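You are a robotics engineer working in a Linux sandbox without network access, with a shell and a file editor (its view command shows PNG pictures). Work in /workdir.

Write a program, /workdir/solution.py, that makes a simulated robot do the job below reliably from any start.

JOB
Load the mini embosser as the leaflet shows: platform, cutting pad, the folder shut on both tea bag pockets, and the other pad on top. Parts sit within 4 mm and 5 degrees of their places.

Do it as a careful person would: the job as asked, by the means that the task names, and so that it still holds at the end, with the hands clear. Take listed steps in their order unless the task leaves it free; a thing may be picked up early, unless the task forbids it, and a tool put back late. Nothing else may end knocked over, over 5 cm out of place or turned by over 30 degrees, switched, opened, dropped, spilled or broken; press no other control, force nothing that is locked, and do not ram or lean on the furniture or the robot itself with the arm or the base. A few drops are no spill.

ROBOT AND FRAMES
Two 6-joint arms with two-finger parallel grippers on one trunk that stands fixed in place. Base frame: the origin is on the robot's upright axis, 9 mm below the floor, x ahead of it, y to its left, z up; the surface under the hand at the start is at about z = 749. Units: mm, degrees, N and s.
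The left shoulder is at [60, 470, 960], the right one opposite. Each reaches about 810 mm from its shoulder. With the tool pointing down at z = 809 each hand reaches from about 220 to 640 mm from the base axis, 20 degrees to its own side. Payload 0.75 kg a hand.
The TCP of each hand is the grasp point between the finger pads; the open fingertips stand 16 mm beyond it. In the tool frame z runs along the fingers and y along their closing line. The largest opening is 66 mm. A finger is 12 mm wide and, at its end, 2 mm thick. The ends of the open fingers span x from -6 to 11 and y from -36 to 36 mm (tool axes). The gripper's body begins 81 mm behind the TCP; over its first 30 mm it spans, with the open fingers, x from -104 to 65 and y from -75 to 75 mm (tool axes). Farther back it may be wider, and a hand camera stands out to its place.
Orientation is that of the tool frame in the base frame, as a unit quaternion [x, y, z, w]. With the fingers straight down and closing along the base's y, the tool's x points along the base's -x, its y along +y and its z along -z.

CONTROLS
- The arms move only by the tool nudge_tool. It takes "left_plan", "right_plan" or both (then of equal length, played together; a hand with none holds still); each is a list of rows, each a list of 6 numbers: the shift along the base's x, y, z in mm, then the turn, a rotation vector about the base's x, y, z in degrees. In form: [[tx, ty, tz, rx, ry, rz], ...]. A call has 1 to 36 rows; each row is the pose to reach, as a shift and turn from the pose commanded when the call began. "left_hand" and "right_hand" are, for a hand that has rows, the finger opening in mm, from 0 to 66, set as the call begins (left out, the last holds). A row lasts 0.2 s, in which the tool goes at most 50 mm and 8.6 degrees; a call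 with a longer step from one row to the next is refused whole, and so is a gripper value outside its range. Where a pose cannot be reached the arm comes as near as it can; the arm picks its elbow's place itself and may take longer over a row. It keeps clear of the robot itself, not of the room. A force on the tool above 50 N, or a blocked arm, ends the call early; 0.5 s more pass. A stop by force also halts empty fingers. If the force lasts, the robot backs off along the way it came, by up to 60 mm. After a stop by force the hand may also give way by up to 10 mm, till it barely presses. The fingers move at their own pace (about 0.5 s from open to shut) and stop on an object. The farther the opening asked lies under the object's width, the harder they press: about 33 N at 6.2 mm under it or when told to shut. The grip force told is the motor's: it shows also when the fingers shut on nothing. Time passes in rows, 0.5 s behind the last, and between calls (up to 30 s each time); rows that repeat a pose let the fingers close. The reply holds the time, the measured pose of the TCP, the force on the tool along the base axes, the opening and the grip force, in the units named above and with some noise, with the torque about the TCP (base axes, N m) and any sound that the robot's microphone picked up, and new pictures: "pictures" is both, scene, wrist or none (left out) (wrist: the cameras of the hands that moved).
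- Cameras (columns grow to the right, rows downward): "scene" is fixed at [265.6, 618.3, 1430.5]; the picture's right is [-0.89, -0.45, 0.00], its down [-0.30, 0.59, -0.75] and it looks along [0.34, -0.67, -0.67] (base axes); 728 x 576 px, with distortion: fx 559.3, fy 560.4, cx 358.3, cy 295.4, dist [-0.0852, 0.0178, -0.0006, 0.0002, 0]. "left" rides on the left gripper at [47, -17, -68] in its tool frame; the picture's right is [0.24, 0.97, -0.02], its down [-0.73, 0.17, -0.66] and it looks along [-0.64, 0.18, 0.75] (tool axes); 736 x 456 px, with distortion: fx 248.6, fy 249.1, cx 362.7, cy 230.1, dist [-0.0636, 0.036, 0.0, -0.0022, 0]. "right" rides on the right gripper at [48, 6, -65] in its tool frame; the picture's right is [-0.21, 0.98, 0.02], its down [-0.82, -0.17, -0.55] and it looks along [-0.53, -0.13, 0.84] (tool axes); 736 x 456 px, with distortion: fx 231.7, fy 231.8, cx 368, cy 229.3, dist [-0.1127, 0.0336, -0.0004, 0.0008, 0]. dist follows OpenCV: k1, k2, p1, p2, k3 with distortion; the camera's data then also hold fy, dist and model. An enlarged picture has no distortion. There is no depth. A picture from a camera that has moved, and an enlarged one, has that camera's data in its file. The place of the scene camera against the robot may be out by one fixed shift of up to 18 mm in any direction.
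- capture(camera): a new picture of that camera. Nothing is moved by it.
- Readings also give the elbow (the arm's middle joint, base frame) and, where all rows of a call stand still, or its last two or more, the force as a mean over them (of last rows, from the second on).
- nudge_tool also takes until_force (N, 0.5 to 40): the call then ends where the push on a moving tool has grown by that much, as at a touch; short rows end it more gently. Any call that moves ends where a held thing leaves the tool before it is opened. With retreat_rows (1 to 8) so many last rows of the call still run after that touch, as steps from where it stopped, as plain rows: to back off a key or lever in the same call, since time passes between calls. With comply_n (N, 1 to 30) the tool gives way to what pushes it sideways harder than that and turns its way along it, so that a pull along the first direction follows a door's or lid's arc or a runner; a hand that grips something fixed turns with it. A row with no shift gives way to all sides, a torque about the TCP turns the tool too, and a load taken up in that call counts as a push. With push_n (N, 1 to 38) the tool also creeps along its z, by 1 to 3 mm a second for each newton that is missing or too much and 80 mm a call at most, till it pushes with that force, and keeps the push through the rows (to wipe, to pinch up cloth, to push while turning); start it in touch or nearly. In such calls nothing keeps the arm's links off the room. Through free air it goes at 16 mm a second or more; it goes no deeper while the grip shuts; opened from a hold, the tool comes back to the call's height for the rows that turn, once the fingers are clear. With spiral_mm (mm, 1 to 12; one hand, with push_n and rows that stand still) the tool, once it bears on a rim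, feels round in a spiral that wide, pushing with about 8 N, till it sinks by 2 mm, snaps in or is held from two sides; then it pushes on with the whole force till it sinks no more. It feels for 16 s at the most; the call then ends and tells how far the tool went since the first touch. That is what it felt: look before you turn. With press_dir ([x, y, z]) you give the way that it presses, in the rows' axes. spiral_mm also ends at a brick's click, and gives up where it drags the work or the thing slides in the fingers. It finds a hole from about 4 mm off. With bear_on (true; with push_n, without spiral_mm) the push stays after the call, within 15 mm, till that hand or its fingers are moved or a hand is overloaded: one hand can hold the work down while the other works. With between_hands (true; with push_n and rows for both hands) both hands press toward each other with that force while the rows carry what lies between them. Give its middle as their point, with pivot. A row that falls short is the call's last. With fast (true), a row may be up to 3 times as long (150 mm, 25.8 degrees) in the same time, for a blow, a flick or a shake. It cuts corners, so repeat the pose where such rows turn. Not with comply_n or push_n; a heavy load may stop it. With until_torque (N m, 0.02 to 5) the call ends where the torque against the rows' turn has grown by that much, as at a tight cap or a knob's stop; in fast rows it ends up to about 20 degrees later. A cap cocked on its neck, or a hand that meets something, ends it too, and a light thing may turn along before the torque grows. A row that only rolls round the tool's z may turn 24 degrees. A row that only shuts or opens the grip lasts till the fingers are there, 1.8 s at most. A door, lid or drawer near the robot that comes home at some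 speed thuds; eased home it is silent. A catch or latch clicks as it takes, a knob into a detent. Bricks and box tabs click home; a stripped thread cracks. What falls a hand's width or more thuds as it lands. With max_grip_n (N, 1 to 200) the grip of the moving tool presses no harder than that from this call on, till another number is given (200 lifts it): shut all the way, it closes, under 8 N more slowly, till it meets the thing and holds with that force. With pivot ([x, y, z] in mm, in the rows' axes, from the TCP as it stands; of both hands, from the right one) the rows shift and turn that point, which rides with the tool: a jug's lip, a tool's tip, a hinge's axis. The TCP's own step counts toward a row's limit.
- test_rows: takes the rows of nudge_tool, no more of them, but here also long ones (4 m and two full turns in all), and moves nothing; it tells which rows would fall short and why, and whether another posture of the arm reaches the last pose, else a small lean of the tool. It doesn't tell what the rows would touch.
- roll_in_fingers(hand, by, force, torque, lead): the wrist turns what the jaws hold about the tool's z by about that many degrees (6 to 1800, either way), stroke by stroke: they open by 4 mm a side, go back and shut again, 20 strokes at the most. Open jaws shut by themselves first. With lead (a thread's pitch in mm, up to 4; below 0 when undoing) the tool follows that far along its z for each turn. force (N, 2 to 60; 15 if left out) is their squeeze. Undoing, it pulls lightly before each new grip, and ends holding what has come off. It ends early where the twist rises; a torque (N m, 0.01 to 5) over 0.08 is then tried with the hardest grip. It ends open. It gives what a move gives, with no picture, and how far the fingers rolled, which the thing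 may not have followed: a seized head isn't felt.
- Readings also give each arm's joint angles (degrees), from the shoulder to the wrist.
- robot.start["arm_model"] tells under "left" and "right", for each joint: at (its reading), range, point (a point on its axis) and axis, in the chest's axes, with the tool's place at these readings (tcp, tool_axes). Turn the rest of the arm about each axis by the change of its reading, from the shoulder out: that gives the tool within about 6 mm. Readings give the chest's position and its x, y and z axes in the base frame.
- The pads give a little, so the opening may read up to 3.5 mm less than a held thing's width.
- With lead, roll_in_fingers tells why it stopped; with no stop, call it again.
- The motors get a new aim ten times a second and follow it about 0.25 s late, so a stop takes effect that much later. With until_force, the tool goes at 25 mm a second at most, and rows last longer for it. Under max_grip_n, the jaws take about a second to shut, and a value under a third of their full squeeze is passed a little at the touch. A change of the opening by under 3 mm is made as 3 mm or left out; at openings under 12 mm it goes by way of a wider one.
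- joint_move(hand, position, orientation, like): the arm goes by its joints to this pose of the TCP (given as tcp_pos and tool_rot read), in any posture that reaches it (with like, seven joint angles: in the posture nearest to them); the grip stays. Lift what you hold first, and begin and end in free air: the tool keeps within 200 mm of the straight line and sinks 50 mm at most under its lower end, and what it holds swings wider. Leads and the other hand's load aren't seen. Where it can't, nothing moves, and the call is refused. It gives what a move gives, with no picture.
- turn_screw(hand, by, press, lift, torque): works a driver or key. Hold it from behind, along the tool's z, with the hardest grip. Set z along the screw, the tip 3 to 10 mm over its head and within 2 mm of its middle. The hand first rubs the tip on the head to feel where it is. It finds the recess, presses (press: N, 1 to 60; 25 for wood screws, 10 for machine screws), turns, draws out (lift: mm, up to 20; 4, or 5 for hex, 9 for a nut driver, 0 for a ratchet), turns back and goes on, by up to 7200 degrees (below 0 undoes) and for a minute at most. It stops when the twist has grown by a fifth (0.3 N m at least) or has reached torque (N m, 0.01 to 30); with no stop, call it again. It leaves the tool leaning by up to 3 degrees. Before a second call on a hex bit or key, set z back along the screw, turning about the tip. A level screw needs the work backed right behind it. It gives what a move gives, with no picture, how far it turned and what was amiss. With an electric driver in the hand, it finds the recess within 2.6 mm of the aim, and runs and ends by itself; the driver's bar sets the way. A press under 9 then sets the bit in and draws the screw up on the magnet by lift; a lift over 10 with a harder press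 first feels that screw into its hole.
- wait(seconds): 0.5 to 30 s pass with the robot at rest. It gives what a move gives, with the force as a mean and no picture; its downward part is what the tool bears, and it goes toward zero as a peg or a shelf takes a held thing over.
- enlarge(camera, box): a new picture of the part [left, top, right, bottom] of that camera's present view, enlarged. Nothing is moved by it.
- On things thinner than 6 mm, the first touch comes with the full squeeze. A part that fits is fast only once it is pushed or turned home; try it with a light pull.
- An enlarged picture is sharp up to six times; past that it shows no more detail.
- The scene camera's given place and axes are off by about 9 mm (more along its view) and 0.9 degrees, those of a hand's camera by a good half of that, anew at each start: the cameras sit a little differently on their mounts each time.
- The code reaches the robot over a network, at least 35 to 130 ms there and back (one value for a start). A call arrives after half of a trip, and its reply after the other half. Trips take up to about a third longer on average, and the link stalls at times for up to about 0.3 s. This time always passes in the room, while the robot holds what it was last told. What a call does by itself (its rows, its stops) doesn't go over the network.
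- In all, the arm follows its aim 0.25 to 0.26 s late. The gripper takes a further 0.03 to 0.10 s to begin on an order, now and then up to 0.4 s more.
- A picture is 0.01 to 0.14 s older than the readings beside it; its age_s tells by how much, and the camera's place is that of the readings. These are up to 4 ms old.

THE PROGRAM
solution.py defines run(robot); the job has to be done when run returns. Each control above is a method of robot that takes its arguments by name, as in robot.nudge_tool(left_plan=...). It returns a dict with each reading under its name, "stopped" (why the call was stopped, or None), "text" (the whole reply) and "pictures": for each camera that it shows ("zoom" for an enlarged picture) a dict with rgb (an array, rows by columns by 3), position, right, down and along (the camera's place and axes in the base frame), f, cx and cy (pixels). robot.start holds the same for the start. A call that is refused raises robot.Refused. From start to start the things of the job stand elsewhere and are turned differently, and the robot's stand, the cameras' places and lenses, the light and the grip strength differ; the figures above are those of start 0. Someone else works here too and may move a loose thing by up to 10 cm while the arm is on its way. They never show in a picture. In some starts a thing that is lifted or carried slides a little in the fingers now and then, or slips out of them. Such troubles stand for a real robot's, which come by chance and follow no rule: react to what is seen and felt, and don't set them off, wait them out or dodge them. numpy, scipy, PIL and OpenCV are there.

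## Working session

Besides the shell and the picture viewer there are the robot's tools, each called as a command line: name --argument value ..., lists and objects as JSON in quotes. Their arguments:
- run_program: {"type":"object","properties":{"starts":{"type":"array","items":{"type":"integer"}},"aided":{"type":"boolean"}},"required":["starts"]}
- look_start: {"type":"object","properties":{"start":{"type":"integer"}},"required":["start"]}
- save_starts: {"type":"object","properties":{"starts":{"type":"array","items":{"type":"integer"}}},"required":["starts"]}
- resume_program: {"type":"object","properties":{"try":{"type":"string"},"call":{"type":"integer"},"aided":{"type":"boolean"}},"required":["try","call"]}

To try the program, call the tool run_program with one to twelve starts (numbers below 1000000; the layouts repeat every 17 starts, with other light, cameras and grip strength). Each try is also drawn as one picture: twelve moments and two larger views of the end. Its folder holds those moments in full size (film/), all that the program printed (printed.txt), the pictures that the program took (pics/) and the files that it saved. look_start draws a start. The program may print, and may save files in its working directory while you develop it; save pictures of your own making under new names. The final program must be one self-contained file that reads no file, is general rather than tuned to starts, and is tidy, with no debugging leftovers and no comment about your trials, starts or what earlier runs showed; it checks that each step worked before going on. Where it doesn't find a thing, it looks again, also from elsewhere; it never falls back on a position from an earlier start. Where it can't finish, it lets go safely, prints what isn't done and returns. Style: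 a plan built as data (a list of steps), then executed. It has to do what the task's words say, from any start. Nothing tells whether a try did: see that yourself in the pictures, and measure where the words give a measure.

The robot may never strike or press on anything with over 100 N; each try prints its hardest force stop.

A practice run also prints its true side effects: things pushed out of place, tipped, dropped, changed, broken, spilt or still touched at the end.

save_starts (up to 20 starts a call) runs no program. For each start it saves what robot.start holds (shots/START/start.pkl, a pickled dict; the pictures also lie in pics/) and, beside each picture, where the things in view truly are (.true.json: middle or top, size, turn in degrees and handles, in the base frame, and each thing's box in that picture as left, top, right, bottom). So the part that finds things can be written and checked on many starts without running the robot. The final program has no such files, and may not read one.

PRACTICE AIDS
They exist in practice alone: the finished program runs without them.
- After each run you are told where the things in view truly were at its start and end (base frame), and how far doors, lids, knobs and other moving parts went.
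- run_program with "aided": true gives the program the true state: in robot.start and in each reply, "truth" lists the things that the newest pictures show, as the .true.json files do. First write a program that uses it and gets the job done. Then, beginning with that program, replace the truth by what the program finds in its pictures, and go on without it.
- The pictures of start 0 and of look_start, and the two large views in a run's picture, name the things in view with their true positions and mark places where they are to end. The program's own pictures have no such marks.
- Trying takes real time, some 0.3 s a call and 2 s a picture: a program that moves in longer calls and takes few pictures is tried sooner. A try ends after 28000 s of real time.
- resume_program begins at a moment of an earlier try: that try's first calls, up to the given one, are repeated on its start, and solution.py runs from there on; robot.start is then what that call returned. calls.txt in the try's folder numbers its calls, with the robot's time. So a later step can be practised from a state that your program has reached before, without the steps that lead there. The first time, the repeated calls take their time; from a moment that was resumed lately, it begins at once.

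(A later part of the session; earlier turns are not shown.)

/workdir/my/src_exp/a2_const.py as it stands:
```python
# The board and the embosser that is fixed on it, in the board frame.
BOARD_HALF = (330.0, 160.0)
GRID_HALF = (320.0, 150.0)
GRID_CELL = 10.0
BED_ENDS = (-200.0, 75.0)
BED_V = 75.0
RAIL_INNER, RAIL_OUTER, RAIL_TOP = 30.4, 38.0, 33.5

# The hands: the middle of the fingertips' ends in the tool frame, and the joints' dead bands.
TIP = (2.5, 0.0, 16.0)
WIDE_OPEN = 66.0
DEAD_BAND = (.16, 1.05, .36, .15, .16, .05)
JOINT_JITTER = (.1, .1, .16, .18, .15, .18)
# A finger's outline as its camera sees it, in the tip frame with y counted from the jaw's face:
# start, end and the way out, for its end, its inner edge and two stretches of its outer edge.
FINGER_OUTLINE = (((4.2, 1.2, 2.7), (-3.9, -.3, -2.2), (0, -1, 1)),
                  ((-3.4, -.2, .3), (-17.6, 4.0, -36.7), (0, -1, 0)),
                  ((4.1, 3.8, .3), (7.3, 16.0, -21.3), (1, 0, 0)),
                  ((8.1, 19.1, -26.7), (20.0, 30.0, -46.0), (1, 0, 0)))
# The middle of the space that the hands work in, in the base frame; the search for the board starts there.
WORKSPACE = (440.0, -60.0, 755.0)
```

```bash
cd /workdir && cat src/k_folder.py src/l_plan.py
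```

```text
# ---------------------------------------------------------------- the folder

# The right hand's pose when it pinches the flap, seen from the hinge with y along the flap.
FLAP_PINCH = turned((-90, 0, 0)) @ tip_pose((30, 2, 36), 0, 47)
PINCH_Y = 11.0          # how far toward the hinge the left hand takes the base
PINCHED = .45          # the least opening that the jaws read with half of the folder between them
PINCH_SLIP = 5.0        # how far the base slides out of the fingers as they turn it into their line
# The hinge's way (y, z, x) as the folder is laid. The rail bends the hanging base back; then the base's free edge
# comes down on top of the pad, whose edge it would otherwise push along.
HINGE_WAY = ((-21, 25, 8), (-30, 48, 6), (-14, 56, 4), (8, 50, 3), (18, 46, 2), (26, 41, 1), (30, 33, 0), (29, 14, 0))


def check_pinch(arm):
    if not PINCHED < arm.opening < 3:
        raise Trouble(f"the {arm.side} hand does not hold the folder")


def steady_folder(bench):
    """Draws the folder well onto its sticks if it teeters on their ends, and leaves its left end standing out."""
    for _ in range(3):
        folder, _ = bench.find(bench.left, FOLDER)
        hinge = carry(folder, HINGE)[1] - STICK_CORNER[1]
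        overhang = STICK_CORNER[0] - min(carry(folder, (end * FOLDER.length / 2, PINCH_Y, 0))[0] for end in (-1, 1))
        if (hinge > 20 and overhang > 17) or tilt_of(folder) > 8 or folder[2, 3] < 8:
            break
        drag(bench, bench.left, folder, (min(overhang - 21, 0), max(35 - hinge, 0)))
    bench.park(bench.left)


def scoop(bench, folder, views):
    """Pinches the base's left end with the left hand and lifts it; gives the tip's pose in the folder's frame."""
    arm, opening = bench.left, 24
    end, yaw = (1, -30) if abs(yaw_of(folder)) > 90 else (-1, 160)

    def at(inward, up, lean=56):
        axes = (levelled(folder) @ tip_pose((0, 0, 0), yaw, lean) @ flat(0, 0, 0, 90))[:3, :3]
        point = carry(folder, (end * (FOLDER.length / 2 - inward), PINCH_Y, 0)) + (0, 0, up)
        return pose(point - axes[:, 1] * opening / 2, axes)

    views.append(bench.travel(arm, at(-10, 45), grip=opening, look=True))
    folder = seen_again(views, FOLDER, folder)
    arm.move(at(-10, 2))
    arm.settle(at(-10, 2), (3, 2, 2))
    arm.move(at(-10, -10), step=5)
    arm.settle(at(-10, -10), (3, 2, 1), tries=4)
    arm.move(at(9, -10), step=4)
    arm.jaws(0)
    bench.holder = arm, at(15, 2, 65), PINCHED
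    x, y, _ = carry(inv(levelled(folder)), arm.tip[:3, 3])
    arm.move(at(15, 35, 65), at(20, 75, 65), step=8)
    check_pinch(arm)
    return tip_pose((x + end * PINCH_SLIP, y, -1), yaw, 90) @ flat(0, 0, 0, 90)


def hand_over(bench, held):
    """Passes the folder from the left hand, which has its base, to the right, which takes its flap."""
    left, right = bench.left, bench.right
    if held[0, 3] < 0:
        offers = [pose((u, -115, 65)) @ turned((0, 7, 0), (65, 0, 0)) for u in (-90, -60, -120)]
    else:
        offers = [pose((u, -80, 90)) @ turned((0, 0, -90), (0, -80, 0)) for u in (-110, -80, -140)]
    pinch, back = pose(HINGE) @ FLAP_PINCH, pose((0, 0, -55))
    offers = [offer for offer in offers if all(arm.posture(offer @ tip @ way) is not None
                                               for arm, tip in ((left, held), (right, pinch)) for way in (np.eye(4), back))]
    if not offers:
        raise Trouble("the hands cannot meet")
    goal = offers[0] @ held
    left.swing(goal, goal[2, 3] + 15, look=True)
    left.settle(goal, (3, 3, 3))
    check_pinch(left)
    goal = left.tip @ inv(held) @ pinch
    right.swing(goal @ back @ back, 130, grip=40)
    right.move(goal @ back, look=True)
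    right.move(goal, step=15)
    right.settle(goal, (1.5, 1.5, 1.5))
    right.jaws(0)
    check_pinch(right)
    left.jaws(30)
    bench.holder = right, flap_hold(flat(-120, -70, 14), -20), PINCHED
    left.draw_back(*left.tip[:3, :3] @ back[:3, 3])


def flap_hold(folder, roll, y=HINGE[1], z=HINGE[2], x=0.0, pinch=FLAP_PINCH):
    """The right tip's pose on the upright flap, with the hinge at that point of the folder's frame."""
    return folder @ pose((x, y, z), rot((90 + roll, 0, 0))) @ pinch


def measure_pinch(bench):
    """Shows the folder to the left hand's camera; gives the right tip's pose on the flap."""
    left, right = bench.left, bench.right
    shows = (flap_hold(flat(u, v, 80), roll) for roll, v, u in product((-45, -35), (-100, -120, -140), (-60, -40)))
    shown = first_of(show for show in shows if right.can_pass(shifted(show, z=45), show))
    left.draw_back(-70, 0, 40)
    if norm(between(right.tip, shown)[3:]) > 45:
        right.draw_back(50, 0, 150 - right.tip[2, 3])
        right.swing(shifted(shown, z=45))
    right.move(shown, look=True)
    views = []
    for roll in (30, 12):
        check_pinch(right)
        guess = right.tip @ inv(pose(HINGE) @ FLAP_PINCH)
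        views.append(bench.look_at(left, guess[:3, 3], 30, (roll, roll - 10, roll - 20)))
        folder, score = fit_part(views, FOLDER, guess, (6, 6, 1, 3, 1, 5, 0), (22, 14, 8, 5, 3))
        if score > .65:
            guess = guess @ levelled(inv(guess) @ folder, 0)
            break
    left.draw_back(-100, 20, 30)
    bench.park(left)
    return inv(guess @ pose(HINGE)) @ right.tip


def lay_folder(bench, step):
    """Lays the folder's base on the stack and leaves the flap upright, where the hinge's friction holds it.

    At the end of its reach the hand has to let the flap go leaning, and then nudges it up by its top.
    """
    arm = bench.right
    roll = first_of(roll for roll in range(3, 20) if arm.posture(flap_hold(step.place, roll, 33, 25)) is not None)
    leaning = roll > 6
    place = shifted(step.place, v=-2.5 * leaning)
    bench.park(arm)
    hand_over(bench, scoop(bench, *bench.find(bench.left, FOLDER)))
    pinch = measure_pinch(bench)

    def at(*hinge):
        return flap_hold(place, roll, *hinge, pinch=pinch)

    arm.swing(at(-140, 50, 15))
    arm.move(at(-60, 25, 8))
    check_pinch(arm)
    arm.move(*(at(*hinge) for hinge in HINGE_WAY[:3]), step=8)
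    arm.settle(at(*HINGE_WAY[2]), (3, 3, 1.5), tries=2)
    arm.move(*(at(*hinge) for hinge in HINGE_WAY[3:]), step=6, look=True)
    arm.settle(at(HINGE[1], 12), (2, 1.2, 2), tries=3)
    arm.move(at(HINGE[1], 4), step=4)
    arm.settle(at(HINGE[1], 4), (1.5, 1, .7), tries=3, spare=2)
    check_pinch(arm)
    arm.jaws(16)
    bench.holder, bench.flap_up = None, True
    if leaning:
        arm.move(*(place @ tip_pose((5, HINGE[1] + y, z), 0, 47, roll + 14) for y, z in ((2 - roll, 54), (4, 58))), step=3, turn=3)
    arm.draw_back(37, -roll / 2, 34)


def shut_flap(bench, step):
    """Leads the flap down between the open fingers.

    The far finger pushes its top edge. The near finger's end backs it lower down, as the stiff hinge would
    otherwise drag the slippery folder along. At last the flap's edge glides down that finger.
    """
    arm, folder, gap = bench.right, bench.bed @ bench.laid[FOLDER][0], 16

    def arc(along, twist, most_roll, lean):
        backed = FLAP.width + 2.3 - (gap - FLAP.thickness * np.cos(np.radians(twist))) / np.sin(np.radians(twist))
        heels = [(83.5, 46, twist)]
        heels += [(angle, radius, min(90 - angle + twist, most_roll))
                  for angle, radius in ((89, backed), (78, backed), (66, backed), (55, 38))]
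        heels += [(40, 42, min(50, most_roll)), (22, 45, 42), (12, 50, 40), (7, 54, 40), (5.5, 59, 40), (6, 68, 40)]
        poses = [folder @ tip_pose(carry(flap_pose(np.eye(4), angle), (along, radius - 28.5, 0)), 0, lean, roll)
                 @ inv(shifted(pose(HEEL), v=-gap / 2)) for angle, radius, roll in heels]
        return [shifted(poses[0], z=35), *poses]

    arcs = (arc(along, twist, most_roll, lean)
            for most_roll, along, twist, lean in product((55, 45), (-16, -4, 8), (28, 34, 40), (40, 30, 48, 20)))
    above, astride, *down = first_of(arc for arc in arcs if arm.can_pass(*arc))
    bench.travel(arm, above, grip=44, look=True)
    arm.settle(above, (3, 2, 3))
    arm.move(astride, step=8)
    arm.settle(astride, (3, 1, 1.5), tries=2)
    for opening in (30, 22, gap):
        arm.jaws(opening)
    arm.move(*down[:-3], step=4, turn=4)
    arm.settle(down[-4], (4, 3, 1), tries=2)
    arm.move(*down[-3:], step=2.5)
    bench.flap_up = False
    arm.draw_back(10, -20, 40)


# ---------------------------------------------------------------- the plan

TOLERANCE = (4.0, 5.0)      # of a part's place and of its turn
FLAP_FOOT = 1.2     # by how much the upright flap draws the base's outline toward itself
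PAST_THE_FLAP = (20, 26, 32)    # from how far toward the robot the open folder is looked at


def see_part(bench, step, before, after):
    """An opaque part's pose if it lies level on the stack."""
    kind, place = step.kind, step.place
    guesses = [place, *Chart([after], place[:3, 3], (90, 60)).candidates(kind, 3)]
    fits = [fit_part([after], kind, guess, (4, 4, .2, 0, 0, 4, 0), (9, 5, 3), faint=kind.green) for guess in guesses]
    for frame, score in sorted(fits, key=lambda fit: -fit[1]):
        distinct = score > .6 if kind.green else score > .4 and end_contrast([after], kind, frame) > .2
        frame = identify([after], kind, frame) if distinct else None
        if frame is not None and all(norm(between(frame, other)[:2]) > 20 for other in bench.laid[kind]):
            return frame
    return None


def see_layer(bench, step, before, after):
    return new_layer(before, after, step.kind, step.place)


def see_open_folder(bench, step, before, after):
    """The base's pose if it lies on the stack; the flap has to stand and veil what is behind it."""
    folder = new_layer(before, after, FOLDER, step.place) if bench.flap_up else None
    if folder is None:
        return None
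    if change(before, after, flap_pose(folder, 90) @ pose((0, 3, 0)), 62, 25) < .07:
        raise Trouble("the folder's flap does not stand open")
    off = between(step.place, shifted(folder, v=-FLAP_FOOT))
    return moved(step.place, off - np.clip(off * (.15, .4, 0, 0, 0, .5), -.8, .8))     # the hand is as sure as this look


def misfit(bench):
    """How the folder and its pockets lie as a whole against their places.

    Gives the shift whose undoing would leave them the widest margins, and how much of the tolerance
    the worst of them takes up now and then.
    """
    frames = bench.laid[FOLDER] + bench.laid[POCKET]
    places = np.array([FOLDER_PLACE, INNER_PLACE, OUTER_PLACE][:len(frames)])
    offsets = np.array([between(place, frame)[[0, 1, 5]] for place, frame in zip(places, frames)])
    steps = np.vstack([(0, 0, 0), offsets.mean(0) + np.mgrid[-4:4:41j, -4:4:41j, -4:4:41j].reshape(3, -1).T])
    left = offsets - steps[:, None]
    left[..., 1] -= np.radians(steps[:, 2:]) * (places[:, 0, 3] - STACK_U)
    shares = np.c_[norm(left[..., :2]) / TOLERANCE[0], np.abs(left[..., 2]) / TOLERANCE[1]]
    best = (shares ** 6).sum(1).argmin()
    whole = POCKETS_PLACE @ flat(*steps[best, :2], 0, steps[best, 2]) @ inv(POCKETS_PLACE)
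    return whole, shares[0].max(), shares[best].max()


def see_shut_folder(bench, step, before, after):
    """The folder's pose if its flap lies on the pockets, which show where it has got to."""
    way, green = veiled_pockets(after, POCKETS_PLACE, bench.laid[POCKET])
    if green < .05:
        raise Trouble("the pockets no longer show in the folder")
    bench.flap_up = green > .3
    bench.note_shift(way)
    return None if bench.flap_up else levelled(bench.laid[FOLDER][0], step.place[2, 3])


def see_contents(bench, step, before, after):
    """The pose of the shut folder and its pockets as a whole; it counts as in place unless a shift is worth while."""
    if see_shut_folder(bench, step, before, after) is None:
        raise Trouble("the folder has come open")
    whole, now, then = misfit(bench)
    return whole @ step.place if now > max(.68, then + .1) else step.place


def slide_contents(bench, step, lying):
    """Slides the shut folder by the way that it and its pockets have to go as a whole."""
    folder = bench.bed @ levelled(bench.laid[FOLDER][0], SHUT_PLACE[2, 3])
    slide(bench, step._replace(place=step.place @ inv(lying) @ folder), folder)


def slide_pocket(bench, step, lying):
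    """Slides a pocket to its place and notes how far the slippery folder has come along."""
    slide(bench, step, lying)
    place, was = inv(bench.bed) @ step.place, inv(bench.bed) @ lying
    folder, slid = bench.laid[FOLDER][0], place @ inv(was)
    pockets = [place, *(way @ pocket for pocket in bench.laid[POCKET] for way in (np.eye(4), slid))]
    seen = new_layer(bench.looks[FOLDER][0], bench.inspect(PAST_THE_FLAP), FOLDER, FOLDER_PLACE, pockets)
    if seen is not None:
        came, whole = (between(folder, other)[[0, 1, 5]] for other in (shifted(seen, v=-FLAP_FOOT), slid @ folder))
        if came @ whole > whole @ whole / 2:
            bench.note_shift(slid)


def work_at(bench, step):
    """Works at one step till a look at the stack shows it done."""
    before, lying, searches, mends = bench.inspect(step.rolls), None, 0, 0
    bench.looks[step.kind].append(before)
    if step.kind is POCKET:
        step = step._replace(place=moved(step.place, .8 * between(step.place, misfit(bench)[0] @ step.place)))
    for _ in range(10):
        on_board = step._replace(place=bench.bed @ step.place)
        try:
            if lying is None:
                step.act(bench, on_board)
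            else:
                mends += 1
                step.mend(bench, on_board, bench.bed @ lying)
        except Trouble as trouble:
            print(f"{step.what}: {trouble}")
            searches += isinstance(trouble, Missing)
            bench.let_go(step.kind)
            bench.inspect()
        lying = step.check(bench, step, before, bench.inspect(step.rolls))
        if lying is not None:
            off = between(step.place, lying)[[0, 1, 5]] / step.leeway
            if max(norm(off[:2]), abs(off[2])) < 1 + .06 * mends:
                bench.note_laid(step.kind, lying)
                return
        elif searches > 1:
            break
    raise Trouble("it did not work in several attempts")


class Chore(NamedTuple):
    """A step that gets the bench ready."""
    what: str
    carry_out: Callable


class Step(NamedTuple):
    """A step that builds up the stack."""
    what: str
    kind: Kind
    place: np.ndarray       # of the part's top, in the embosser's frame
    act: Callable
    check: Callable         # gives the part's pose on the stack, or None
    mend: Callable          # takes it from there to its place
    leeway: tuple = (2.3, 2.3, 3.4)     # along and across in mm, and in degrees
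    rolls: tuple = FROM_ABOVE      # from how far toward the robot the check may look

    def carry_out(self, bench):
        work_at(bench, self)


PLATFORM_PLACE = flat(STACK_U, BED_V, 43.7)
FOLDER_PLACE = flat(STACK_U, BED_V + .7, 48.7)
INNER_PLACE, POCKETS_PLACE, OUTER_PLACE = (flat(STACK_U + along, BED_V, 49.7) for along in (-31.4, 0, 31.4))
SHUT_PLACE = shifted(FOLDER_PLACE, z=4)
PLAN = [
    Chore("a look round the board", Bench.survey),
    Chore("the folder made safe from tipping", steady_folder),
    Step("the platform on the embosser's bed", PLATFORM, PLATFORM_PLACE, lay, see_part, lay),
    Step("a cutting pad on the platform", PAD, flat(STACK_U, BED_V, 46.7), lay, see_layer, slide, (2.8, 3.6, 3.4)),
    Step("the open folder on the pad", FOLDER, FOLDER_PLACE, lay_folder, see_open_folder, slide, (3, 3.5, 6), PAST_THE_FLAP),
    Step("the inner pocket in the folder", POCKET, INNER_PLACE, lay, see_part, slide_pocket, (4.4, 4.4, 7)),
    Step("the outer pocket in the folder", POCKET, OUTER_PLACE, lay, see_part, slide_pocket, (4.6, 4.6, 7)),
    Step("the folder shut", SHUT_FOLDER, SHUT_PLACE, shut_flap, see_shut_folder, slide, (7, 4.5, 5)),
    Step("the layers squared up", SHUT_FOLDER, SHUT_PLACE, square_up, see_contents, slide_contents, (.7, .7, .7)),
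    Step("the other pad on top", PAD, flat(STACK_U, BED_V, 55.7), lay, see_layer, slide, (2.9, 2.9, 3.4)),
]


def run(robot):
    bench, steps = Bench(robot), list(PLAN)
    try:
        while steps:
            steps[0].carry_out(bench)
            steps.pop(0)
    except Trouble as trouble:
        print(f"Stopped, as {trouble}. Not done: {'; '.join(step.what for step in steps)}.")
    bench.park(bench.right)
```

```bash
cd /workdir && cat src/i_bench.py src/a2_const.py; diff bak/src064/j_carry.py src/j_carry.py | head -150
```

```text
# ---------------------------------------------------------------- looking round the board

FROM_ABOVE = (0, 12, 24, 36)        # by how much a look may come from the robot's side, the best first


class Bench:
    """Both arms, what is in their way, and where the loose parts were last seen."""

    # Where each hand looks from at first, as (u, v, z, yaw, lean, roll), the postures well apart.
    ROUNDS = {"left": ((-235, -100, 130, 180, 30, 0), (-260, -60, 100, 140, 15, 0), (-235, -100, 110, 90, 10, 0),
                       (-235, -110, 100, 10, 0, 0), (-235, -100, 90, 190, 30, 15), (-235, -115, 70, 180, 35, 0)),
              "right": ((220, -50, 130, 0, 30, 0), (240, 100, 120, 0, 30, 15), (180, 20, 110, 90, 0, 0),
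                        (50, 50, 130, -10, 45, 15), (-60, -100, 100, 0, 40, 10), (40, -100, 80, 0, 35, 0),
                        (220, -60, 70, 0, 42, 0))}

    def __init__(self, robot):
        self.left, self.right = Arm(robot, "left"), Arm(robot, "right")
        self.loose = defaultdict(list)      # for each kind, the poses of those that still lie about
        self.laid = defaultdict(list)       # and of those on the stack
        self.stands = []        # where parts lay raised on sticks, with their kinds
        self.bed = np.eye(4)    # the embosser's frame: the board's, shifted along with the embosser
        self.looks = defaultdict(list)      # at the stack, one before each step with that kind
        self.mishaps = defaultdict(int)     # with each kind; they call for more views
        self.flap_up = False
        self.holder = None      # while a part is held: the arm, where it may let go, and its least opening

    def note_laid(self, kind, frame):
        self.laid[kind].append(frame)
        del self.loose[kind][:1]

    def note_shift(self, shift):
        """The folder has moved, with the pockets in it."""
        for kind in (FOLDER, POCKET):
            self.laid[kind] = [shift @ frame for frame in self.laid[kind]]

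    def floor_under(self, kind, frame, tip):
        """How low the fingers may go beside a part."""
        fingers = carry(tip, [(0, side * WIDE_OPEN / 2, 0) for side in (-1, -.6, .6, 1)]) * (1, 1, 0)
        if inside(fingers, EMBOSSER[0], 8).any():
            return max(frame[2, 3] - kind.thickness + .3, RAIL_TOP + 1)
        return -.5

    def let_go(self, kind):
        """After a mishap: puts back what a hand may still hold, opens the hands and draws them back."""
        self.mishaps[kind] += 1
        if self.holder is not None:
            (arm, put_back, least), self.holder = self.holder, None
            self.loose[kind].insert(0, arm.tip)
            if arm.opening > least:
                with suppress(Trouble):
                    arm.swing(shifted(put_back, z=15), arm.tip[2, 3] + 10)
                    arm.move(put_back, step=8)
        for arm in (self.right, self.left):
            with suppress(Trouble):
                arm.jaws(min(arm.opening + 12, WIDE_OPEN))
                arm.draw_back(*((0, 0, 15) - 25 * arm.tip[:3, 2]))
        self.park(self.left)

    def obstacles(self):
        top = max((frame[2, 3] for frames in self.laid.values() for frame in frames), default=0)
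        boxes = [*EMBOSSER, LEAFLET, ((-400, -400, -50), (500, 400, 8)),
                 ((STACK_U - 73, BED_V - 29, 0), (STACK_U + 73, BED_V + 29, top))]
        if self.flap_up:
            boxes.append(((STACK_U - 68, BED_V + 25, 0), (STACK_U + 68, BED_V + 34, top + 59)))
        return boxes

    def highest(self, start, end, radius):
        """The top of the highest thing on the board within that radius of a straight way."""
        way = np.linspace(start[:2, 3], end[:2, 3], 20)
        return max(high[2] for low, high in self.obstacles()
                   if (low, high) != LEAFLET and norm(way - way.clip(low[:2], high[:2])).min() < radius)

    def fits(self, arm, tip):
        """Whether the arm can take a pose with its hand touching nothing. The robot itself goes by its readings."""
        joints = None if any(inside(carry(tip, HAND), box, 5).any() for box in self.obstacles()) else arm.posture(tip)
        return joints is not None and not any(inside(carry(hand, HAND), STAND, margin).any() for hand, margin in (
            (inv(arm.model.base) @ tip, 0), (arm.chain.forward(joints) @ pose(TIP), arm.berth)))

    @staticmethod
    def grazes_embosser(tip, opening):
        back = np.add(FINGER_BACK, (0, opening / 2, 0))
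        fingers = carry(tip, np.vstack([back, back * (1, -1, 1)])).clip((-np.inf, -np.inf, 1))
        return any(inside(fingers, box).any() for box in EMBOSSER)

    def follow_board(self, view):
        """Makes up for the loose board having been shifted, as a view of it shows."""
        found = find_camera(view, view.frame, (15, 3))
        shift = np.eye(4) if found is None else levelled(found[0] @ inv(view.frame), 0)
        if norm(shift[:2, 3]) > .9 or abs(yaw_of(shift)) > .4:
            view.frame = shift @ view.frame
            for arm in (self.left, self.right):
                arm.model.shift_board(shift)

    def travel(self, arm, goal, **options):
        """Takes an empty hand to a pose, high over whatever stands on its way."""
        here = arm.tip
        if norm(between(here, goal)[:2]) < 40 and norm(between(here, goal)[3:]) < 25 and not self.near_embosser(goal):
            return arm.move(goal, **options)
        floor = 125 if self.near_embosser(here) or self.near_embosser(goal) else 65
        if here[2, 3] < floor - 15:
            arm.draw_back(0, -10, floor - 10 - here[2, 3])
        return arm.swing(goal, floor, **options)

    @staticmethod
    def near_embosser(frame):
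        return frame[1, 3] > -10 and -260 < frame[0, 3] < 135

    def look_at(self, arm, point, farther=0.0, rolls=FROM_ABOVE):
        """A view of a point between the open fingers, from above or by one of these angles toward the robot."""
        yaw, side = (0, 1) if arm is self.right else (180, -1)
        askew = max(0, side * np.degrees(unit(arm.model.mount[:3, 3])[1]))
        for roll, lean in product(rolls, (42, 30, 15, 0)):
            axes = tip_pose((0, 0, 0), yaw, lean, side * (roll + askew))[:3, :3]
            upward = unit(axes @ arm.model.mount[:3, 3])
            height = max(55, .48 * arm.focal - 95) + farther
            if self.near_embosser(pose(point)):
                height = max(height, (122 - point[2]) / upward[2])
            goal = pose(point + upward * height, axes)
            if self.fits(arm, goal):
                return self.travel(arm, goal, grip=WIDE_OPEN, look=True)
        raise Trouble(f"the {arm.side} hand cannot look at {np.round(point)}")

    def inspect(self, rolls=FROM_ABOVE):
        """A view of the stack in the embosser's frame; it also tells where board and embosser stand now."""
        view = self.look_at(self.right, (STACK_U, BED_V, 50.0), rolls=rolls)
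        self.follow_board(view)
        if rolls == FROM_ABOVE:
            seen = see_bed(view, self.bed)
            if seen is None:
                seen = see_bed(self.look_at(self.right, np.array(COVER_LIP), 30), self.bed)
            if seen is None:
                raise Trouble("the embosser is not to be seen")
            self.bed = seen
        view.frame = inv(self.bed) @ view.frame
        return view

    def go_round(self, arm):
        """Views of one hand's side of the board; the first round also calibrates the arm."""
        stops = [tip_pose(stop[:3], *stop[3:]) for stop in self.ROUNDS[arm.side]]
        toward_middle = -np.sign(stops[0][0, 3])
        for along, across in ((60, 60), (120, 40), (40, 0), (-20, 90), (60, 130), (140, 110)):
            first = shifted(stops[0], toward_middle * along, across, 25)
            if not arm.model.sightings and arm.posture(first) is not None:
                arm.swing(first, 150, grip=WIDE_OPEN, look=True)
        if not arm.model.sightings:
            raise Trouble(f"the {arm.side} hand's camera does not find the board")
        views = [arm.swing(stop, 125, grip=WIDE_OPEN, look=True) for stop in stops if arm.posture(stop) is not None]
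        arm.model.add_fingers(views)
        return views

    def survey(self):
        """Looks over the whole board and notes where the loose parts lie."""
        self.park(self.right)
        views = self.go_round(self.left)
        self.park(self.left)
        self.loose[FOLDER] = self.lying(views, FOLDER, (-170, -20), (200, 180))
        views = self.go_round(self.right)
        for kind in (PLATFORM, PAD, POCKET):
            self.loose[kind] = self.lying(views, kind, (110, 0), (280, 200))
        self.stands += [(kind, frame) for kind, frames in self.loose.items() for frame in frames
                        if frame[2, 3] > kind.thickness + 5]

    def park(self, arm):
        if arm.model.sightings:
            self.travel(arm, tip_pose((-340, -70, 180), 160, 10) if arm is self.left else tip_pose((170, -70, 170), 0, 25))

    def lying(self, views, kind, middle, half, levels=()):
        """The parts of a kind that show in a region, but for those already laid."""
        frames = search(views, kind, middle, half, sorted({kind.thickness, max(kind.thickness, 12), *levels}))
        return [frame for frame in frames if all(norm(between(frame, other)[:2]) > 20 for other in self.laid[kind])]

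    def find(self, arm, kind):
        """Goes and looks for a loose part, first where one was last seen; gives its pose and the views."""
        for again in (False, True):
            if again:
                self.survey()
            while self.loose[kind]:
                last, views = self.loose[kind][0], []
                point = np.r_[last[:2, 3], min(last[2, 3], 25)]
                levels = (30, 45) if self.near_embosser(last) else ()
                for aside, farther, half in ((0, 0, 110), (45, 20, 150), (-20, 70, 190)):
                    views.append(self.look_at(arm, point + (aside, 0, 0), farther))
                    frames = self.lying(views, kind, point[:2], (half, half), levels)
                    if frames and len(views) > self.mishaps[kind] % 3:
                        self.loose[kind][0] = min(frames, key=lambda frame: norm(frame[:2, 3] - point[:2]))
                        return self.loose[kind][0], views
                self.loose[kind].pop(0)
        raise Missing(f"no {kind.name} is to be seen")

# The board and the plan of the embosser on it, in the board frame.
BOARD_HALF = (330.0, 160.0)
GRID_HALF = (320.0, 150.0)
GRID_CELL = 10.0
BED_ENDS = (-200.0, 75.0)
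BED_V = 75.0
STACK_U = 15.0
RAIL_INNER, RAIL_OUTER, RAIL_TOP = 30.4, 38.0, 33.5
COVER_LIP = (-62.7, BED_V, 62.0)
# The embosser's bed, housing and crank as boxes, each by its lowest and its highest corner.
EMBOSSER = (((-200, 37, 0), (75, 113, 33.5)), ((-115, 25, 0), (-55, 125, 98)), ((-130, -25, 50), (-72, 25, 80)))
STICK_CORNER = (-284.0, -146.0)     # the near left corner of the sticks that bear the folder
LEAFLET = ((-330, 215, 0), (290, 400, 260))
STAND = ((-300, -600, 0), (173, 600, 840))      # the robot's own, in the base frame

# The hands: the middle of the fingertips' ends in the tool frame, and the joints' dead bands.
TIP = (2.5, 0.0, 16.0)
HEEL = (-5.6, 0.0, .15)     # in the tip frame: the fingers' lowest corner while the hand leans
WIDE_OPEN = 66.0
DEAD_BAND = (.16, 1.05, .36, .15, .16, .05)
JOINT_JITTER = (.1, .1, .16, .18, .15, .18)
# What stands out farthest from the hand, in the tip frame: a bracket, the camera, the jaws' rail.
HAND = [(x, side * y, z) for side in (-1, 1)
        for x, y, z in ((-104, 25, -116), (-60, 25, -97), (65, 35, -70), *product((-25, 25), (75,), (-97, -113)))]
# How a finger widens from its end, with y counted from the jaw's face.
FINGER_BACK = ((0, 4, 0), (-8, 16, -21), (7, 16, -21), (-15, 30, -46), (20, 30, -46))
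# A finger's outline as its camera sees it, in the tip frame with y counted from the jaw's face:
# start, end and the way out, for its end, its inner edge and two stretches of its outer edge.
FINGER_OUTLINE = (((4.2, 1.2, 2.7), (-3.9, -.3, -2.2), (0, -1, 1)),
                  ((-3.4, -.2, .3), (-17.6, 4.0, -36.7), (0, -1, 0)),
                  ((4.1, 3.8, .3), (7.3, 16.0, -21.3), (1, 0, 0)),
                  ((8.1, 19.1, -26.7), (20.0, 30.0, -46.0), (1, 0, 0)))
# The middle of the space that the hands work in, in the base frame; the search for the board starts there.
WORKSPACE = (440.0, -60.0, 755.0)
24c24
<          POCKET: Grip(2, 6, (35, 42, 27, 20, 10), 54, 42.2, 47, 0, 0, 7, (30, 34), (-.2, 2.8, .3), (0, 6, -6), (0, 4, 8))}
---
>          POCKET: Grip(2, 6, (35, 42, 27, 20, 10), 54, 42.2, 47, 0, 0, 3, (30, 34), (0, 2.7, -.3), (0, 6, -6), (0, 4, 8))}
177c177,178
<     goal = shifted(end @ held, z=max(grip.drop, CLEARANCE - carry(held, HEEL)[2] - kind.thickness))
---
>     depth = -carry(held, HEEL)[2]       # a tipped part glides down the near finger by that much
>     goal = shifted(end @ held, v=(grip.depth - depth) * end[2, 1], z=max(grip.drop, CLEARANCE + depth - kind.thickness))
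192,202c193,216
< def drag(bench, arm, lying, place):
<     """Slides a flat part to a place with the fingertips resting on it. A slight turn is left as it is."""
<     yaws = (-45, -30, -60, 0, 30, 55) if arm is bench.right else (180, 150, 210, 120)
<     if abs(yaw_of(inv(lying) @ place)) < 2.5:
<         place = pose(place[:3, 3], lying[:3, :3])
<     holds = (tip_pose((0, 0, 0), yaw - yaw_of(place) + yaw_of(inv(lying) @ place) / 2, lean) @ inv(pose(HEEL))
<              for yaw, lean in product(yaws, (30, 42)))
<     hold = first_of(hold for hold in holds if all(bench.fits(arm, end @ hold) for end in (lying, place)))
<     bench.travel(arm, shifted(lying @ hold @ BACK_OFF, z=5), grip=12)
<     arm.move(shifted(lying @ hold, z=5), step=8)
<     arm.settle(shifted(lying @ hold, z=5), (3, 3, 1.2))
---
> def push_round(bench, kind, lying, turn):
>     """Turns a flat part by about that angle: the near finger slowly pushes one end of it away."""
>     arm, along = bench.right, np.copysign(.42 * kind.length, turn)
>     edge, depth, push = -kind.width / 2 - .8, -.7 * kind.thickness, min(np.radians(turn) * along * 1.65, 7)
>     heels = ((edge - 4, 20), (edge - 4, depth), (edge + push, depth))
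>     ways = ([lying @ tip_pose((along, v, z), 0, lean, roll) @ inv(shifted(pose(HEEL), v=-15)) for v, z in heels]
>             for roll, lean in product((30, 38), (42, 30, 50)))
>     above, beside, end = first_of(way for way in ways if arm.can_pass(*way))
>     bench.travel(arm, above, grip=30, look=True)
>     arm.move(beside, step=8)
>     arm.settle(beside, (3, 1, .15 * kind.thickness + .2))
>     arm.move(end, step=2)
>     arm.draw_back(8, -15, 25)
> 
> 
> def drag(bench, arm, lying, way):
>     """Slides a flat part by that way with the fingertips resting on its middle."""
>     yaws = (-75, -30, 0, 30, 55) if arm is bench.right else (180, 150, 210, 120)
>     holds = (tip_pose(lying[:3, 3], yaw, lean) @ inv(pose(HEEL)) for yaw, lean in product(yaws, (30, 42)))
>     hold = first_of(hold for hold in holds if all(bench.fits(arm, end) and not bench.grazes_embosser(end, 20)
>                                                   for end in (hold, shifted(hold, *way), shifted(hold @ BACK_OFF, z=5))))
>     bench.travel(arm, shifted(hold @ BACK_OFF, z=5), grip=12)
>     arm.move(shifted(hold, z=4), step=8)
>     arm.settle(shifted(hold, z=4), (3, 3, 1.2))
205,206c219,220
<         arm.press(shifted(lying @ hold, z=-PRESS - deeper))
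<         if carry(arm.tip, HEEL)[2] < lying[2, 3] + .6:
---
>         arm.press(shifted(hold, *between(hold, above)[:2], -PRESS - deeper))
>         if arm.tip[2, 3] < hold[2, 3] + .6:
208,209c222
<     touched = shifted(arm.tip, *between(arm.tip, above)[:2] / 2)
<     goal = aim = shifted(place @ inv(lying) @ touched, z=-PRESS - deeper)
---
>     goal = aim = shifted(arm.tip, *between(arm.tip, above)[:2] / 2 + way, -PRESS - deeper)
213c226
<         if norm(miss) < 1 + .15 * attempt:
---
>         if norm(miss) < .6 + .15 * attempt:
220c233,238
<     drag(bench, bench.right, lying, step.place)
---
>     """Pushes a part round if it lies askew, and else drags it to its place."""
>     way = between(lying, step.place)
>     if abs(way[5]) > step.leeway[2]:
>         push_round(bench, step.kind, lying, way[5])
>     else:
>         drag(bench, bench.right, lying, way[:2])
230c248
<     drag(bench, bench.right, levelled(lying), goal)
---
>     drag(bench, bench.right, lying, 35 * unit(away))
235c253
<     """Lines the layers up between the jaws: the near finger comes in from the side, then the far one comes down.
---
>     """Lines the layers up between the jaws.
237c255
<     The platform's play between the rails is used to bring the pockets nearer to the middle.
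---
>     Each finger first pushes slowly from its side, as a knock would make the pockets slide in the folder.
239,240c257
<     arm, edge, across = bench.right, PLATFORM.width / 2 + .7, offsets_when_squared(bench)[:, 1]
<     platform = bench.bed @ shifted(PLATFORM_PLACE, v=np.clip(-(across.min() + across.max()) / 3, -1, 1))
---
>     arm, edge, platform = bench.right, PLATFORM.width / 2 + .7, bench.bed @ PLATFORM_PLACE
245c262
<                  (least_roll, 1, WIDE_OPEN - edge, depth), (least_roll, 1, WIDE_OPEN / 2, depth))
---
>                  *((least_roll, 1, v, depth) for v in (WIDE_OPEN - edge, edge, WIDE_OPEN / 2)))
250c267
<     above, beside, touching, astride, centred = way(*choice)
---
>     above, beside, *pushes, centred = way(*choice)
254c271
<     arm.move(touching, astride, centred, step=3, turn=2.5)
---
>     arm.move(*pushes, centred, step=3, turn=2.5)
```

```bash
cd /workdir && for s in 100 105 109 102 108 112; do echo "=== $s"; cat runs/072_start$s/printed.txt | cut -c1-260 | tail -12; done; cat lg.sh
```

```text
=== 100
=== 105
=== 109
=== 102
=== 108
=== 112
#!/bin/bash
# lg.sh RUN [from-pattern]
for d in runs/$1_start*; do echo "== ${d#runs/}"; sed -n "/${2:-.}/,\$p" $d/dev.txt | grep -v "checkpoint\|cpu" | grep -v "${3:-zzzz}" | sed 's/  */ /g; s/\. / /g; s/\.\]/]/g; s/\[ /[/g; s/ \]/]/g; s/\.0 / /g; s/ t0//g; s/cutting //g; s/ end .*//; s/TRUE/T/g' | cut -c1-140; done
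```

```bash
cd /workdir && cat src/g_arm.py
```

```text
# ---------------------------------------------------------------- moving an arm

class Trouble(Exception):
    """A step did not go as planned."""


class Missing(Trouble):
    """A part is nowhere on the board."""


def first_of(ways):
    for way in ways:
        return way
    raise Trouble("it is out of the arm's reach")


def cut_short(reply):
    """Why a move ended early, if it did."""
    return reply["stopped"] or ("out of reach" if "out of reach" in reply["text"] else None)


def tip_pose(place, yaw=0.0, lean=0.0, roll=0.0):
    """Fingers down and closing along v, camera toward -u; lean takes the wrist toward +u, roll toward -v."""
    return pose(place, rot((0, 0, yaw)) @ rot((roll, 0, 0)) @ np.diag([-1.0, 1, -1]) @ rot((0, lean, 0)))


def line_of(start, end, step, turn):
    """Poses from one to the other, the first left out."""
    way = between(start, end)
    count = int(max(1, np.ceil(norm(way[:3]) / step), np.ceil(norm(way[3:]) / turn)))
    return [moved(start, way * (i + 1) / count) for i in range(count)]


class Arm:
    """One arm, steered by the true pose of its fingertips in the board frame."""

    def __init__(self, robot, side):
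        self.robot, self.side = robot, side
        self.chain = Chain(robot.start, side)
        self.read(robot.start)
        view = View(robot.start["pictures"][side])
        self.focal = view.focal[0]
        self.sight = unit(view.rays(np.mgrid[:view.rows:2, :view.cols:2][::-1].reshape(2, -1).T + .5)).astype(np.float32)
        self.sight = self.sight.reshape((view.rows + 1) // 2, -1, 3)
        self.model = Calibration(self.chain, flat(*WORKSPACE, -90), inv(self.tool @ pose(TIP)) @ view.told)
        self.command = self.joints + self.chain.sag(self.joints)
        self.heading = np.zeros(6)
        self.berth = 3.0        # that the hand gives the robot's stand
        # For each joint: its steady lag, its dead band and its passing jitter, with their covariance.
        self.servo = np.c_[np.zeros(6), DEAD_BAND, np.zeros(6)]
        self.servo_doubt = np.array([np.diag([.4, .03 + .12 * band, jitter]) ** 2
                                     for band, jitter in zip(DEAD_BAND, JOINT_JITTER)])

    def read(self, reply):
        side = self.side
        self.tool = pose(reply[side + "_tcp_pos"], Rotation.from_quat(reply[side + "_tool_rot"]).as_matrix())
        self.joints = self.chain.solve(self.tool, np.array(reply[side + "_joint angles"], float)[self.chain.real])[0]
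        self.opening = float(reply[side + "_opening"])
        self.squeeze = float(reply[side + "_grip_force"])

    @property
    def tip(self):
        return self.model.tip(self.joints)

    def posture(self, goal):
        """The joints for a pose, with elbow up and wrist unflipped; None if it is out of easy reach."""
        tool = inv(self.model.base) @ goal
        shoulder = self.chain.points[1]
        hand = norm(self.chain.tool[:3, 3] - self.chain.points[4]) + TIP[2]
        reach = tool[:3, 3] - tool[:3, 2] * hand - shoulder
        if norm(reach) > 602:
            return None
        swing = np.degrees(np.arctan2(reach[1], reach[0]))
        seed = np.array([swing * self.chain.axes[0, 2], 35, 80, 0, 66, 0])
        first = self.model.tip(seed)
        first_axes = rot(np.degrees(np.cross(first[:3, 2], goal[:3, 2]))) @ first[:3, :3]
        spin = self.chain.links(seed)[2][5] @ self.chain.forward(seed)[:3, 2]
        seed[5] = spin * yaw_of(first_axes.T @ goal[:3, :3])
        joints, miss = seed, 0.0
        for via in line_of(self.model.tip(seed), goal, 100, 20):
            joints, miss = self.model.joints_for(via, joints)
        joints[5] = wrap(joints[5])
        return joints if miss < .1 and self.easy(joints, 1.5) else None

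    def room(self, margin):
        """The joints' least and greatest angles, with neither elbow nor wrist stretched straight."""
        low, high = (self.chain.limits + (margin, -margin)).T
        low[[2, 4]] = 20 + 5 * margin, 6 + 5 * margin
        return low, high

    def easy(self, joints, margin):
        return bool(inside(joints, self.room(margin)))

    def route(self, joints, goals, step=25.0, turn=6.0, margin=0.0):
        """The joints along straight lines through the poses, or None if the arm cannot follow them."""
        path, here = [], self.model.tip(joints)
        for goal in goals:
            for via in line_of(here, goal, step, turn):
                last, (joints, miss) = joints, self.model.joints_for(via, joints)
                if miss > 1 or not self.easy(joints, margin) or np.abs(joints - last).max() > 40:
                    return None
                path.append(joints)
            here = goal
        return path

    def can_pass(self, first, *others):
        joints = self.posture(first)
        return joints is not None and self.route(joints, others, margin=1.2) is not None

    def move(self, *goals, step=25.0, turn=6.0, grip=None, look=False):
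        """Goes through the poses along straight lines; gives a picture from the end if asked to look."""
        path = self.route(self.joints, goals, step, turn)
        if path is None:
            raise Trouble(f"the {self.side} arm cannot reach {np.round(goals[-1][:3, 3])}")
        return self.follow(path, grip, look)

    def press(self, goal):
        """A slow move in touch with something, which tells nothing about the joints' own lag."""
        servo = self.servo.copy()
        self.move(goal, step=2.5, turn=2)
        self.servo = servo

    def draw_back(self, *way):
        """Shifts the hand out of a tight spot; where it cannot go straight, it turns a little."""
        goal, path = shifted(self.tip, *way), [self.joints]
        for via in line_of(self.tip, goal, 15, 6):
            path.append(np.clip(self.model.joints_to(via[:3, 3], path[-1]), *self.room(.3)))
        self.follow(self.route(self.joints, [goal], 15) or path[1:], None, False)

    def swing(self, goal, floor=0.0, grip=None, look=False):
        """Goes to a pose by the joints, so that the wrist unwinds; the tips keep above `floor` on the way."""
        end = self.posture(goal)
        if end is None:
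            raise Trouble(f"the {self.side} arm cannot reach {np.round(goal[:3, 3])}")
        start, origin = self.joints, self.tip[:3, 3]
        count = int(max(2, np.abs(end - start).max() / 6, norm(goal[:3, 3] - origin) / 25)) + 1
        path = []
        for share in np.linspace(0, 1, count + 1)[1:]:
            joints = start + (end - start) * share
            place = origin + (goal[:3, 3] - origin) * share
            place[2] = max(place[2], min(floor, goal[2, 3] + 40 * count * (1 - share)))
            straight = self.model.joints_to(place, joints)
            path.append(straight if self.easy(straight, 0) else joints)
        return self.follow(path, grip, look)

    def follow(self, path, grip, look):
        """Plays joint angles, leading each joint by its dead band."""
        if np.abs(path[-1] - ([self.joints] + path)[-2]).max() > 1:
            before = ([self.joints] + path)[-2]
            path = path[:-1] + [before + (path[-1] - before) * share for share in (.55, .85, 1)]
        commands, heading, last = [], self.heading, self.joints
        for count, joints in enumerate(path):
            turned = np.where(np.abs(joints - last) > .04, np.sign(joints - last), heading)
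            lead = self.servo[:, 0] + self.servo[:, 1] * turned + self.servo[:, 2] * .75 * .9 ** count
            if np.abs(turned - heading)[1] > .5:
                commands.append(last + self.chain.sag(last) + lead - .15 * self.servo[:, 1] * turned)
            commands.append(joints + self.chain.sag(joints) + lead)
            heading, last = turned, np.where(np.abs(joints - last) > .04, joints, last)
        start = self.joints
        reply = self.send(commands, grip, look)
        self.learn(heading, start, len(path))
        return self.picture(reply) if look else None

    def send(self, commands, grip, look):
        side, reply, options = self.side, None, {}
        poses, here = [], self.chain.forward(self.command)
        for command in commands:
            poses += line_of(here, self.chain.forward(command), 45, 7)
            here = poses[-1]
        poses.append(here)
        if grip is not None:
            options[side + "_hand"] = float(np.clip(grip, 0, WIDE_OPEN))
        origin = self.chain.forward(self.command)
        while poses:
            rows = []
            while poses and len(rows) < 36 and (not rows or norm(np.array(rows[-1][3:])) < 100):
                here = poses.pop(0)
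                rows.append(between(origin, here).tolist())
            if look and not poses:
                options["pictures"] = "wrist"
            reply = self.call(rows, **options)
            origin = here
            if cut_short(reply):
                raise Trouble(f"the {side} arm did not get there: {cut_short(reply)}")
        self.command = commands[-1]
        return reply

    def learn(self, heading, start, rows):
        """Updates each joint's lag and dead band from where it came to rest."""
        lag = self.command - self.joints - self.chain.sag(self.joints)
        travel = self.joints - start
        fade = .75 * .9 ** (rows - 1)
        for j in range(6):
            decay = np.diag([1, 1, fade])
            state = decay @ self.servo[j]
            drift = min(.03 + .012 * np.abs(travel).max(), .3)
            doubt = decay @ self.servo_doubt[j] @ decay + np.diag(
                [drift ** 2, (.25 * drift * DEAD_BAND[j]) ** 2, JOINT_JITTER[j] ** 2 * (1 - fade ** 2)])
            slack = (lag[j] - state[0] - state[2]) / state[1]
            self.heading[j] = heading[j] if abs(travel[j]) > .05 or rows > 3 else np.clip(slack, -1, 1)
            if abs(self.heading[j]) == 1:
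                row = np.array([1, self.heading[j], 1])
                gain = doubt @ row / (row @ doubt @ row + .04 ** 2)
                state = state + gain * (lag[j] - row @ state)
                doubt = doubt - np.outer(gain, row @ doubt)
            state[1] = np.clip(state[1], .5 * DEAD_BAND[j], 1.6 * DEAD_BAND[j])
            self.servo[j], self.servo_doubt[j] = state, doubt

    def settle(self, goal, within=(1.0, .6, .7), tries=7, spare=0.0):
        """Corrects the pose till it is within these distances (along, across the jaws, up) of the goal.

        It may stay higher by `spare`, so that it does not bear on what it touches.
        """
        across = unit(goal[:3, 1] * (1, 1, 0))
        axes = np.array([np.cross(across, (0, 0, 1)), across, (0, 0, 1)])
        for attempt in range(tries + 1):
            aim = shifted(goal, z=np.clip(self.tip[2, 3] - goal[2, 3], 0, spare))
            miss = between(self.tip, aim)
            off = max((np.abs(axes @ miss[:3]) / within).max(), abs(miss[5]) / within[1], norm(miss[3:]) / (2 * within[1]))
            if off < 1 + .08 * attempt or attempt == tries:
                return
            self.move(aim, step=8)

    def jaws(self, opening):
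        """Sets the fingers and waits for them."""
        self.call([[0.0] * 6] * 2, **{self.side + "_hand": float(opening)})

    def call(self, rows, **options):
        """One call of nudge_tool. If it is cut short, the robot takes the pose that it has got to as its command."""
        try:
            reply = self.robot.nudge_tool(**{self.side + "_plan": rows}, **options)
        except self.robot.Refused as refusal:
            raise Trouble(f"a move of the {self.side} arm was refused: {refusal}") from refusal
        self.read(reply)
        if cut_short(reply):
            self.berth += 3 * (not reply["stopped"])
            self.command = self.joints + self.chain.sag(self.joints) + self.servo[:, 0]
            self.servo_doubt[:, 0, 0] += 1
            self.heading = np.zeros(6)
        return reply

    def look(self):
        return self.picture(self.robot.capture(camera=self.side))

    def picture(self, reply):
        """The hand camera's view with its pose in the board frame; each one also betters the calibration."""
        view = View(reply["pictures"][self.side])
        view.opening = self.opening
        view.clear = ~cv2.resize(self.finger_mask().astype(np.uint8), (view.cols, view.rows),
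                                 interpolation=cv2.INTER_NEAREST).astype(bool)
        found = find_camera(view, self.model.camera(self.joints)[0], self.model.doubt(self.joints))
        if found is not None:
            self.model.add(self.joints, *found)
        view.located, view.joints = found is not None, self.joints
        view.frame, view.tip = self.model.camera(self.joints)[0], self.tip
        return view

    def finger_mask(self):
        to_camera = inv(self.model.mount)
        margin = .012 if self.model.finger_sightings else .05
        mask = np.zeros(self.sight.shape[:2], bool)
        for side in (-1, 1):
            within = []
            for start, end, outward in FINGER_OUTLINE:
                start, end, out = carry(to_camera, (np.array([start, end, np.add(start, outward)])
                                                    + (0, self.opening / 2, 0)) * (1, side, 1))
                normal = unit(np.cross(start, end))
                within.append(self.sight @ (normal * np.sign(normal @ out)).astype(np.float32) < margin)
            mask |= within[0] & within[1] & (within[2] | within[3])
        return mask
```

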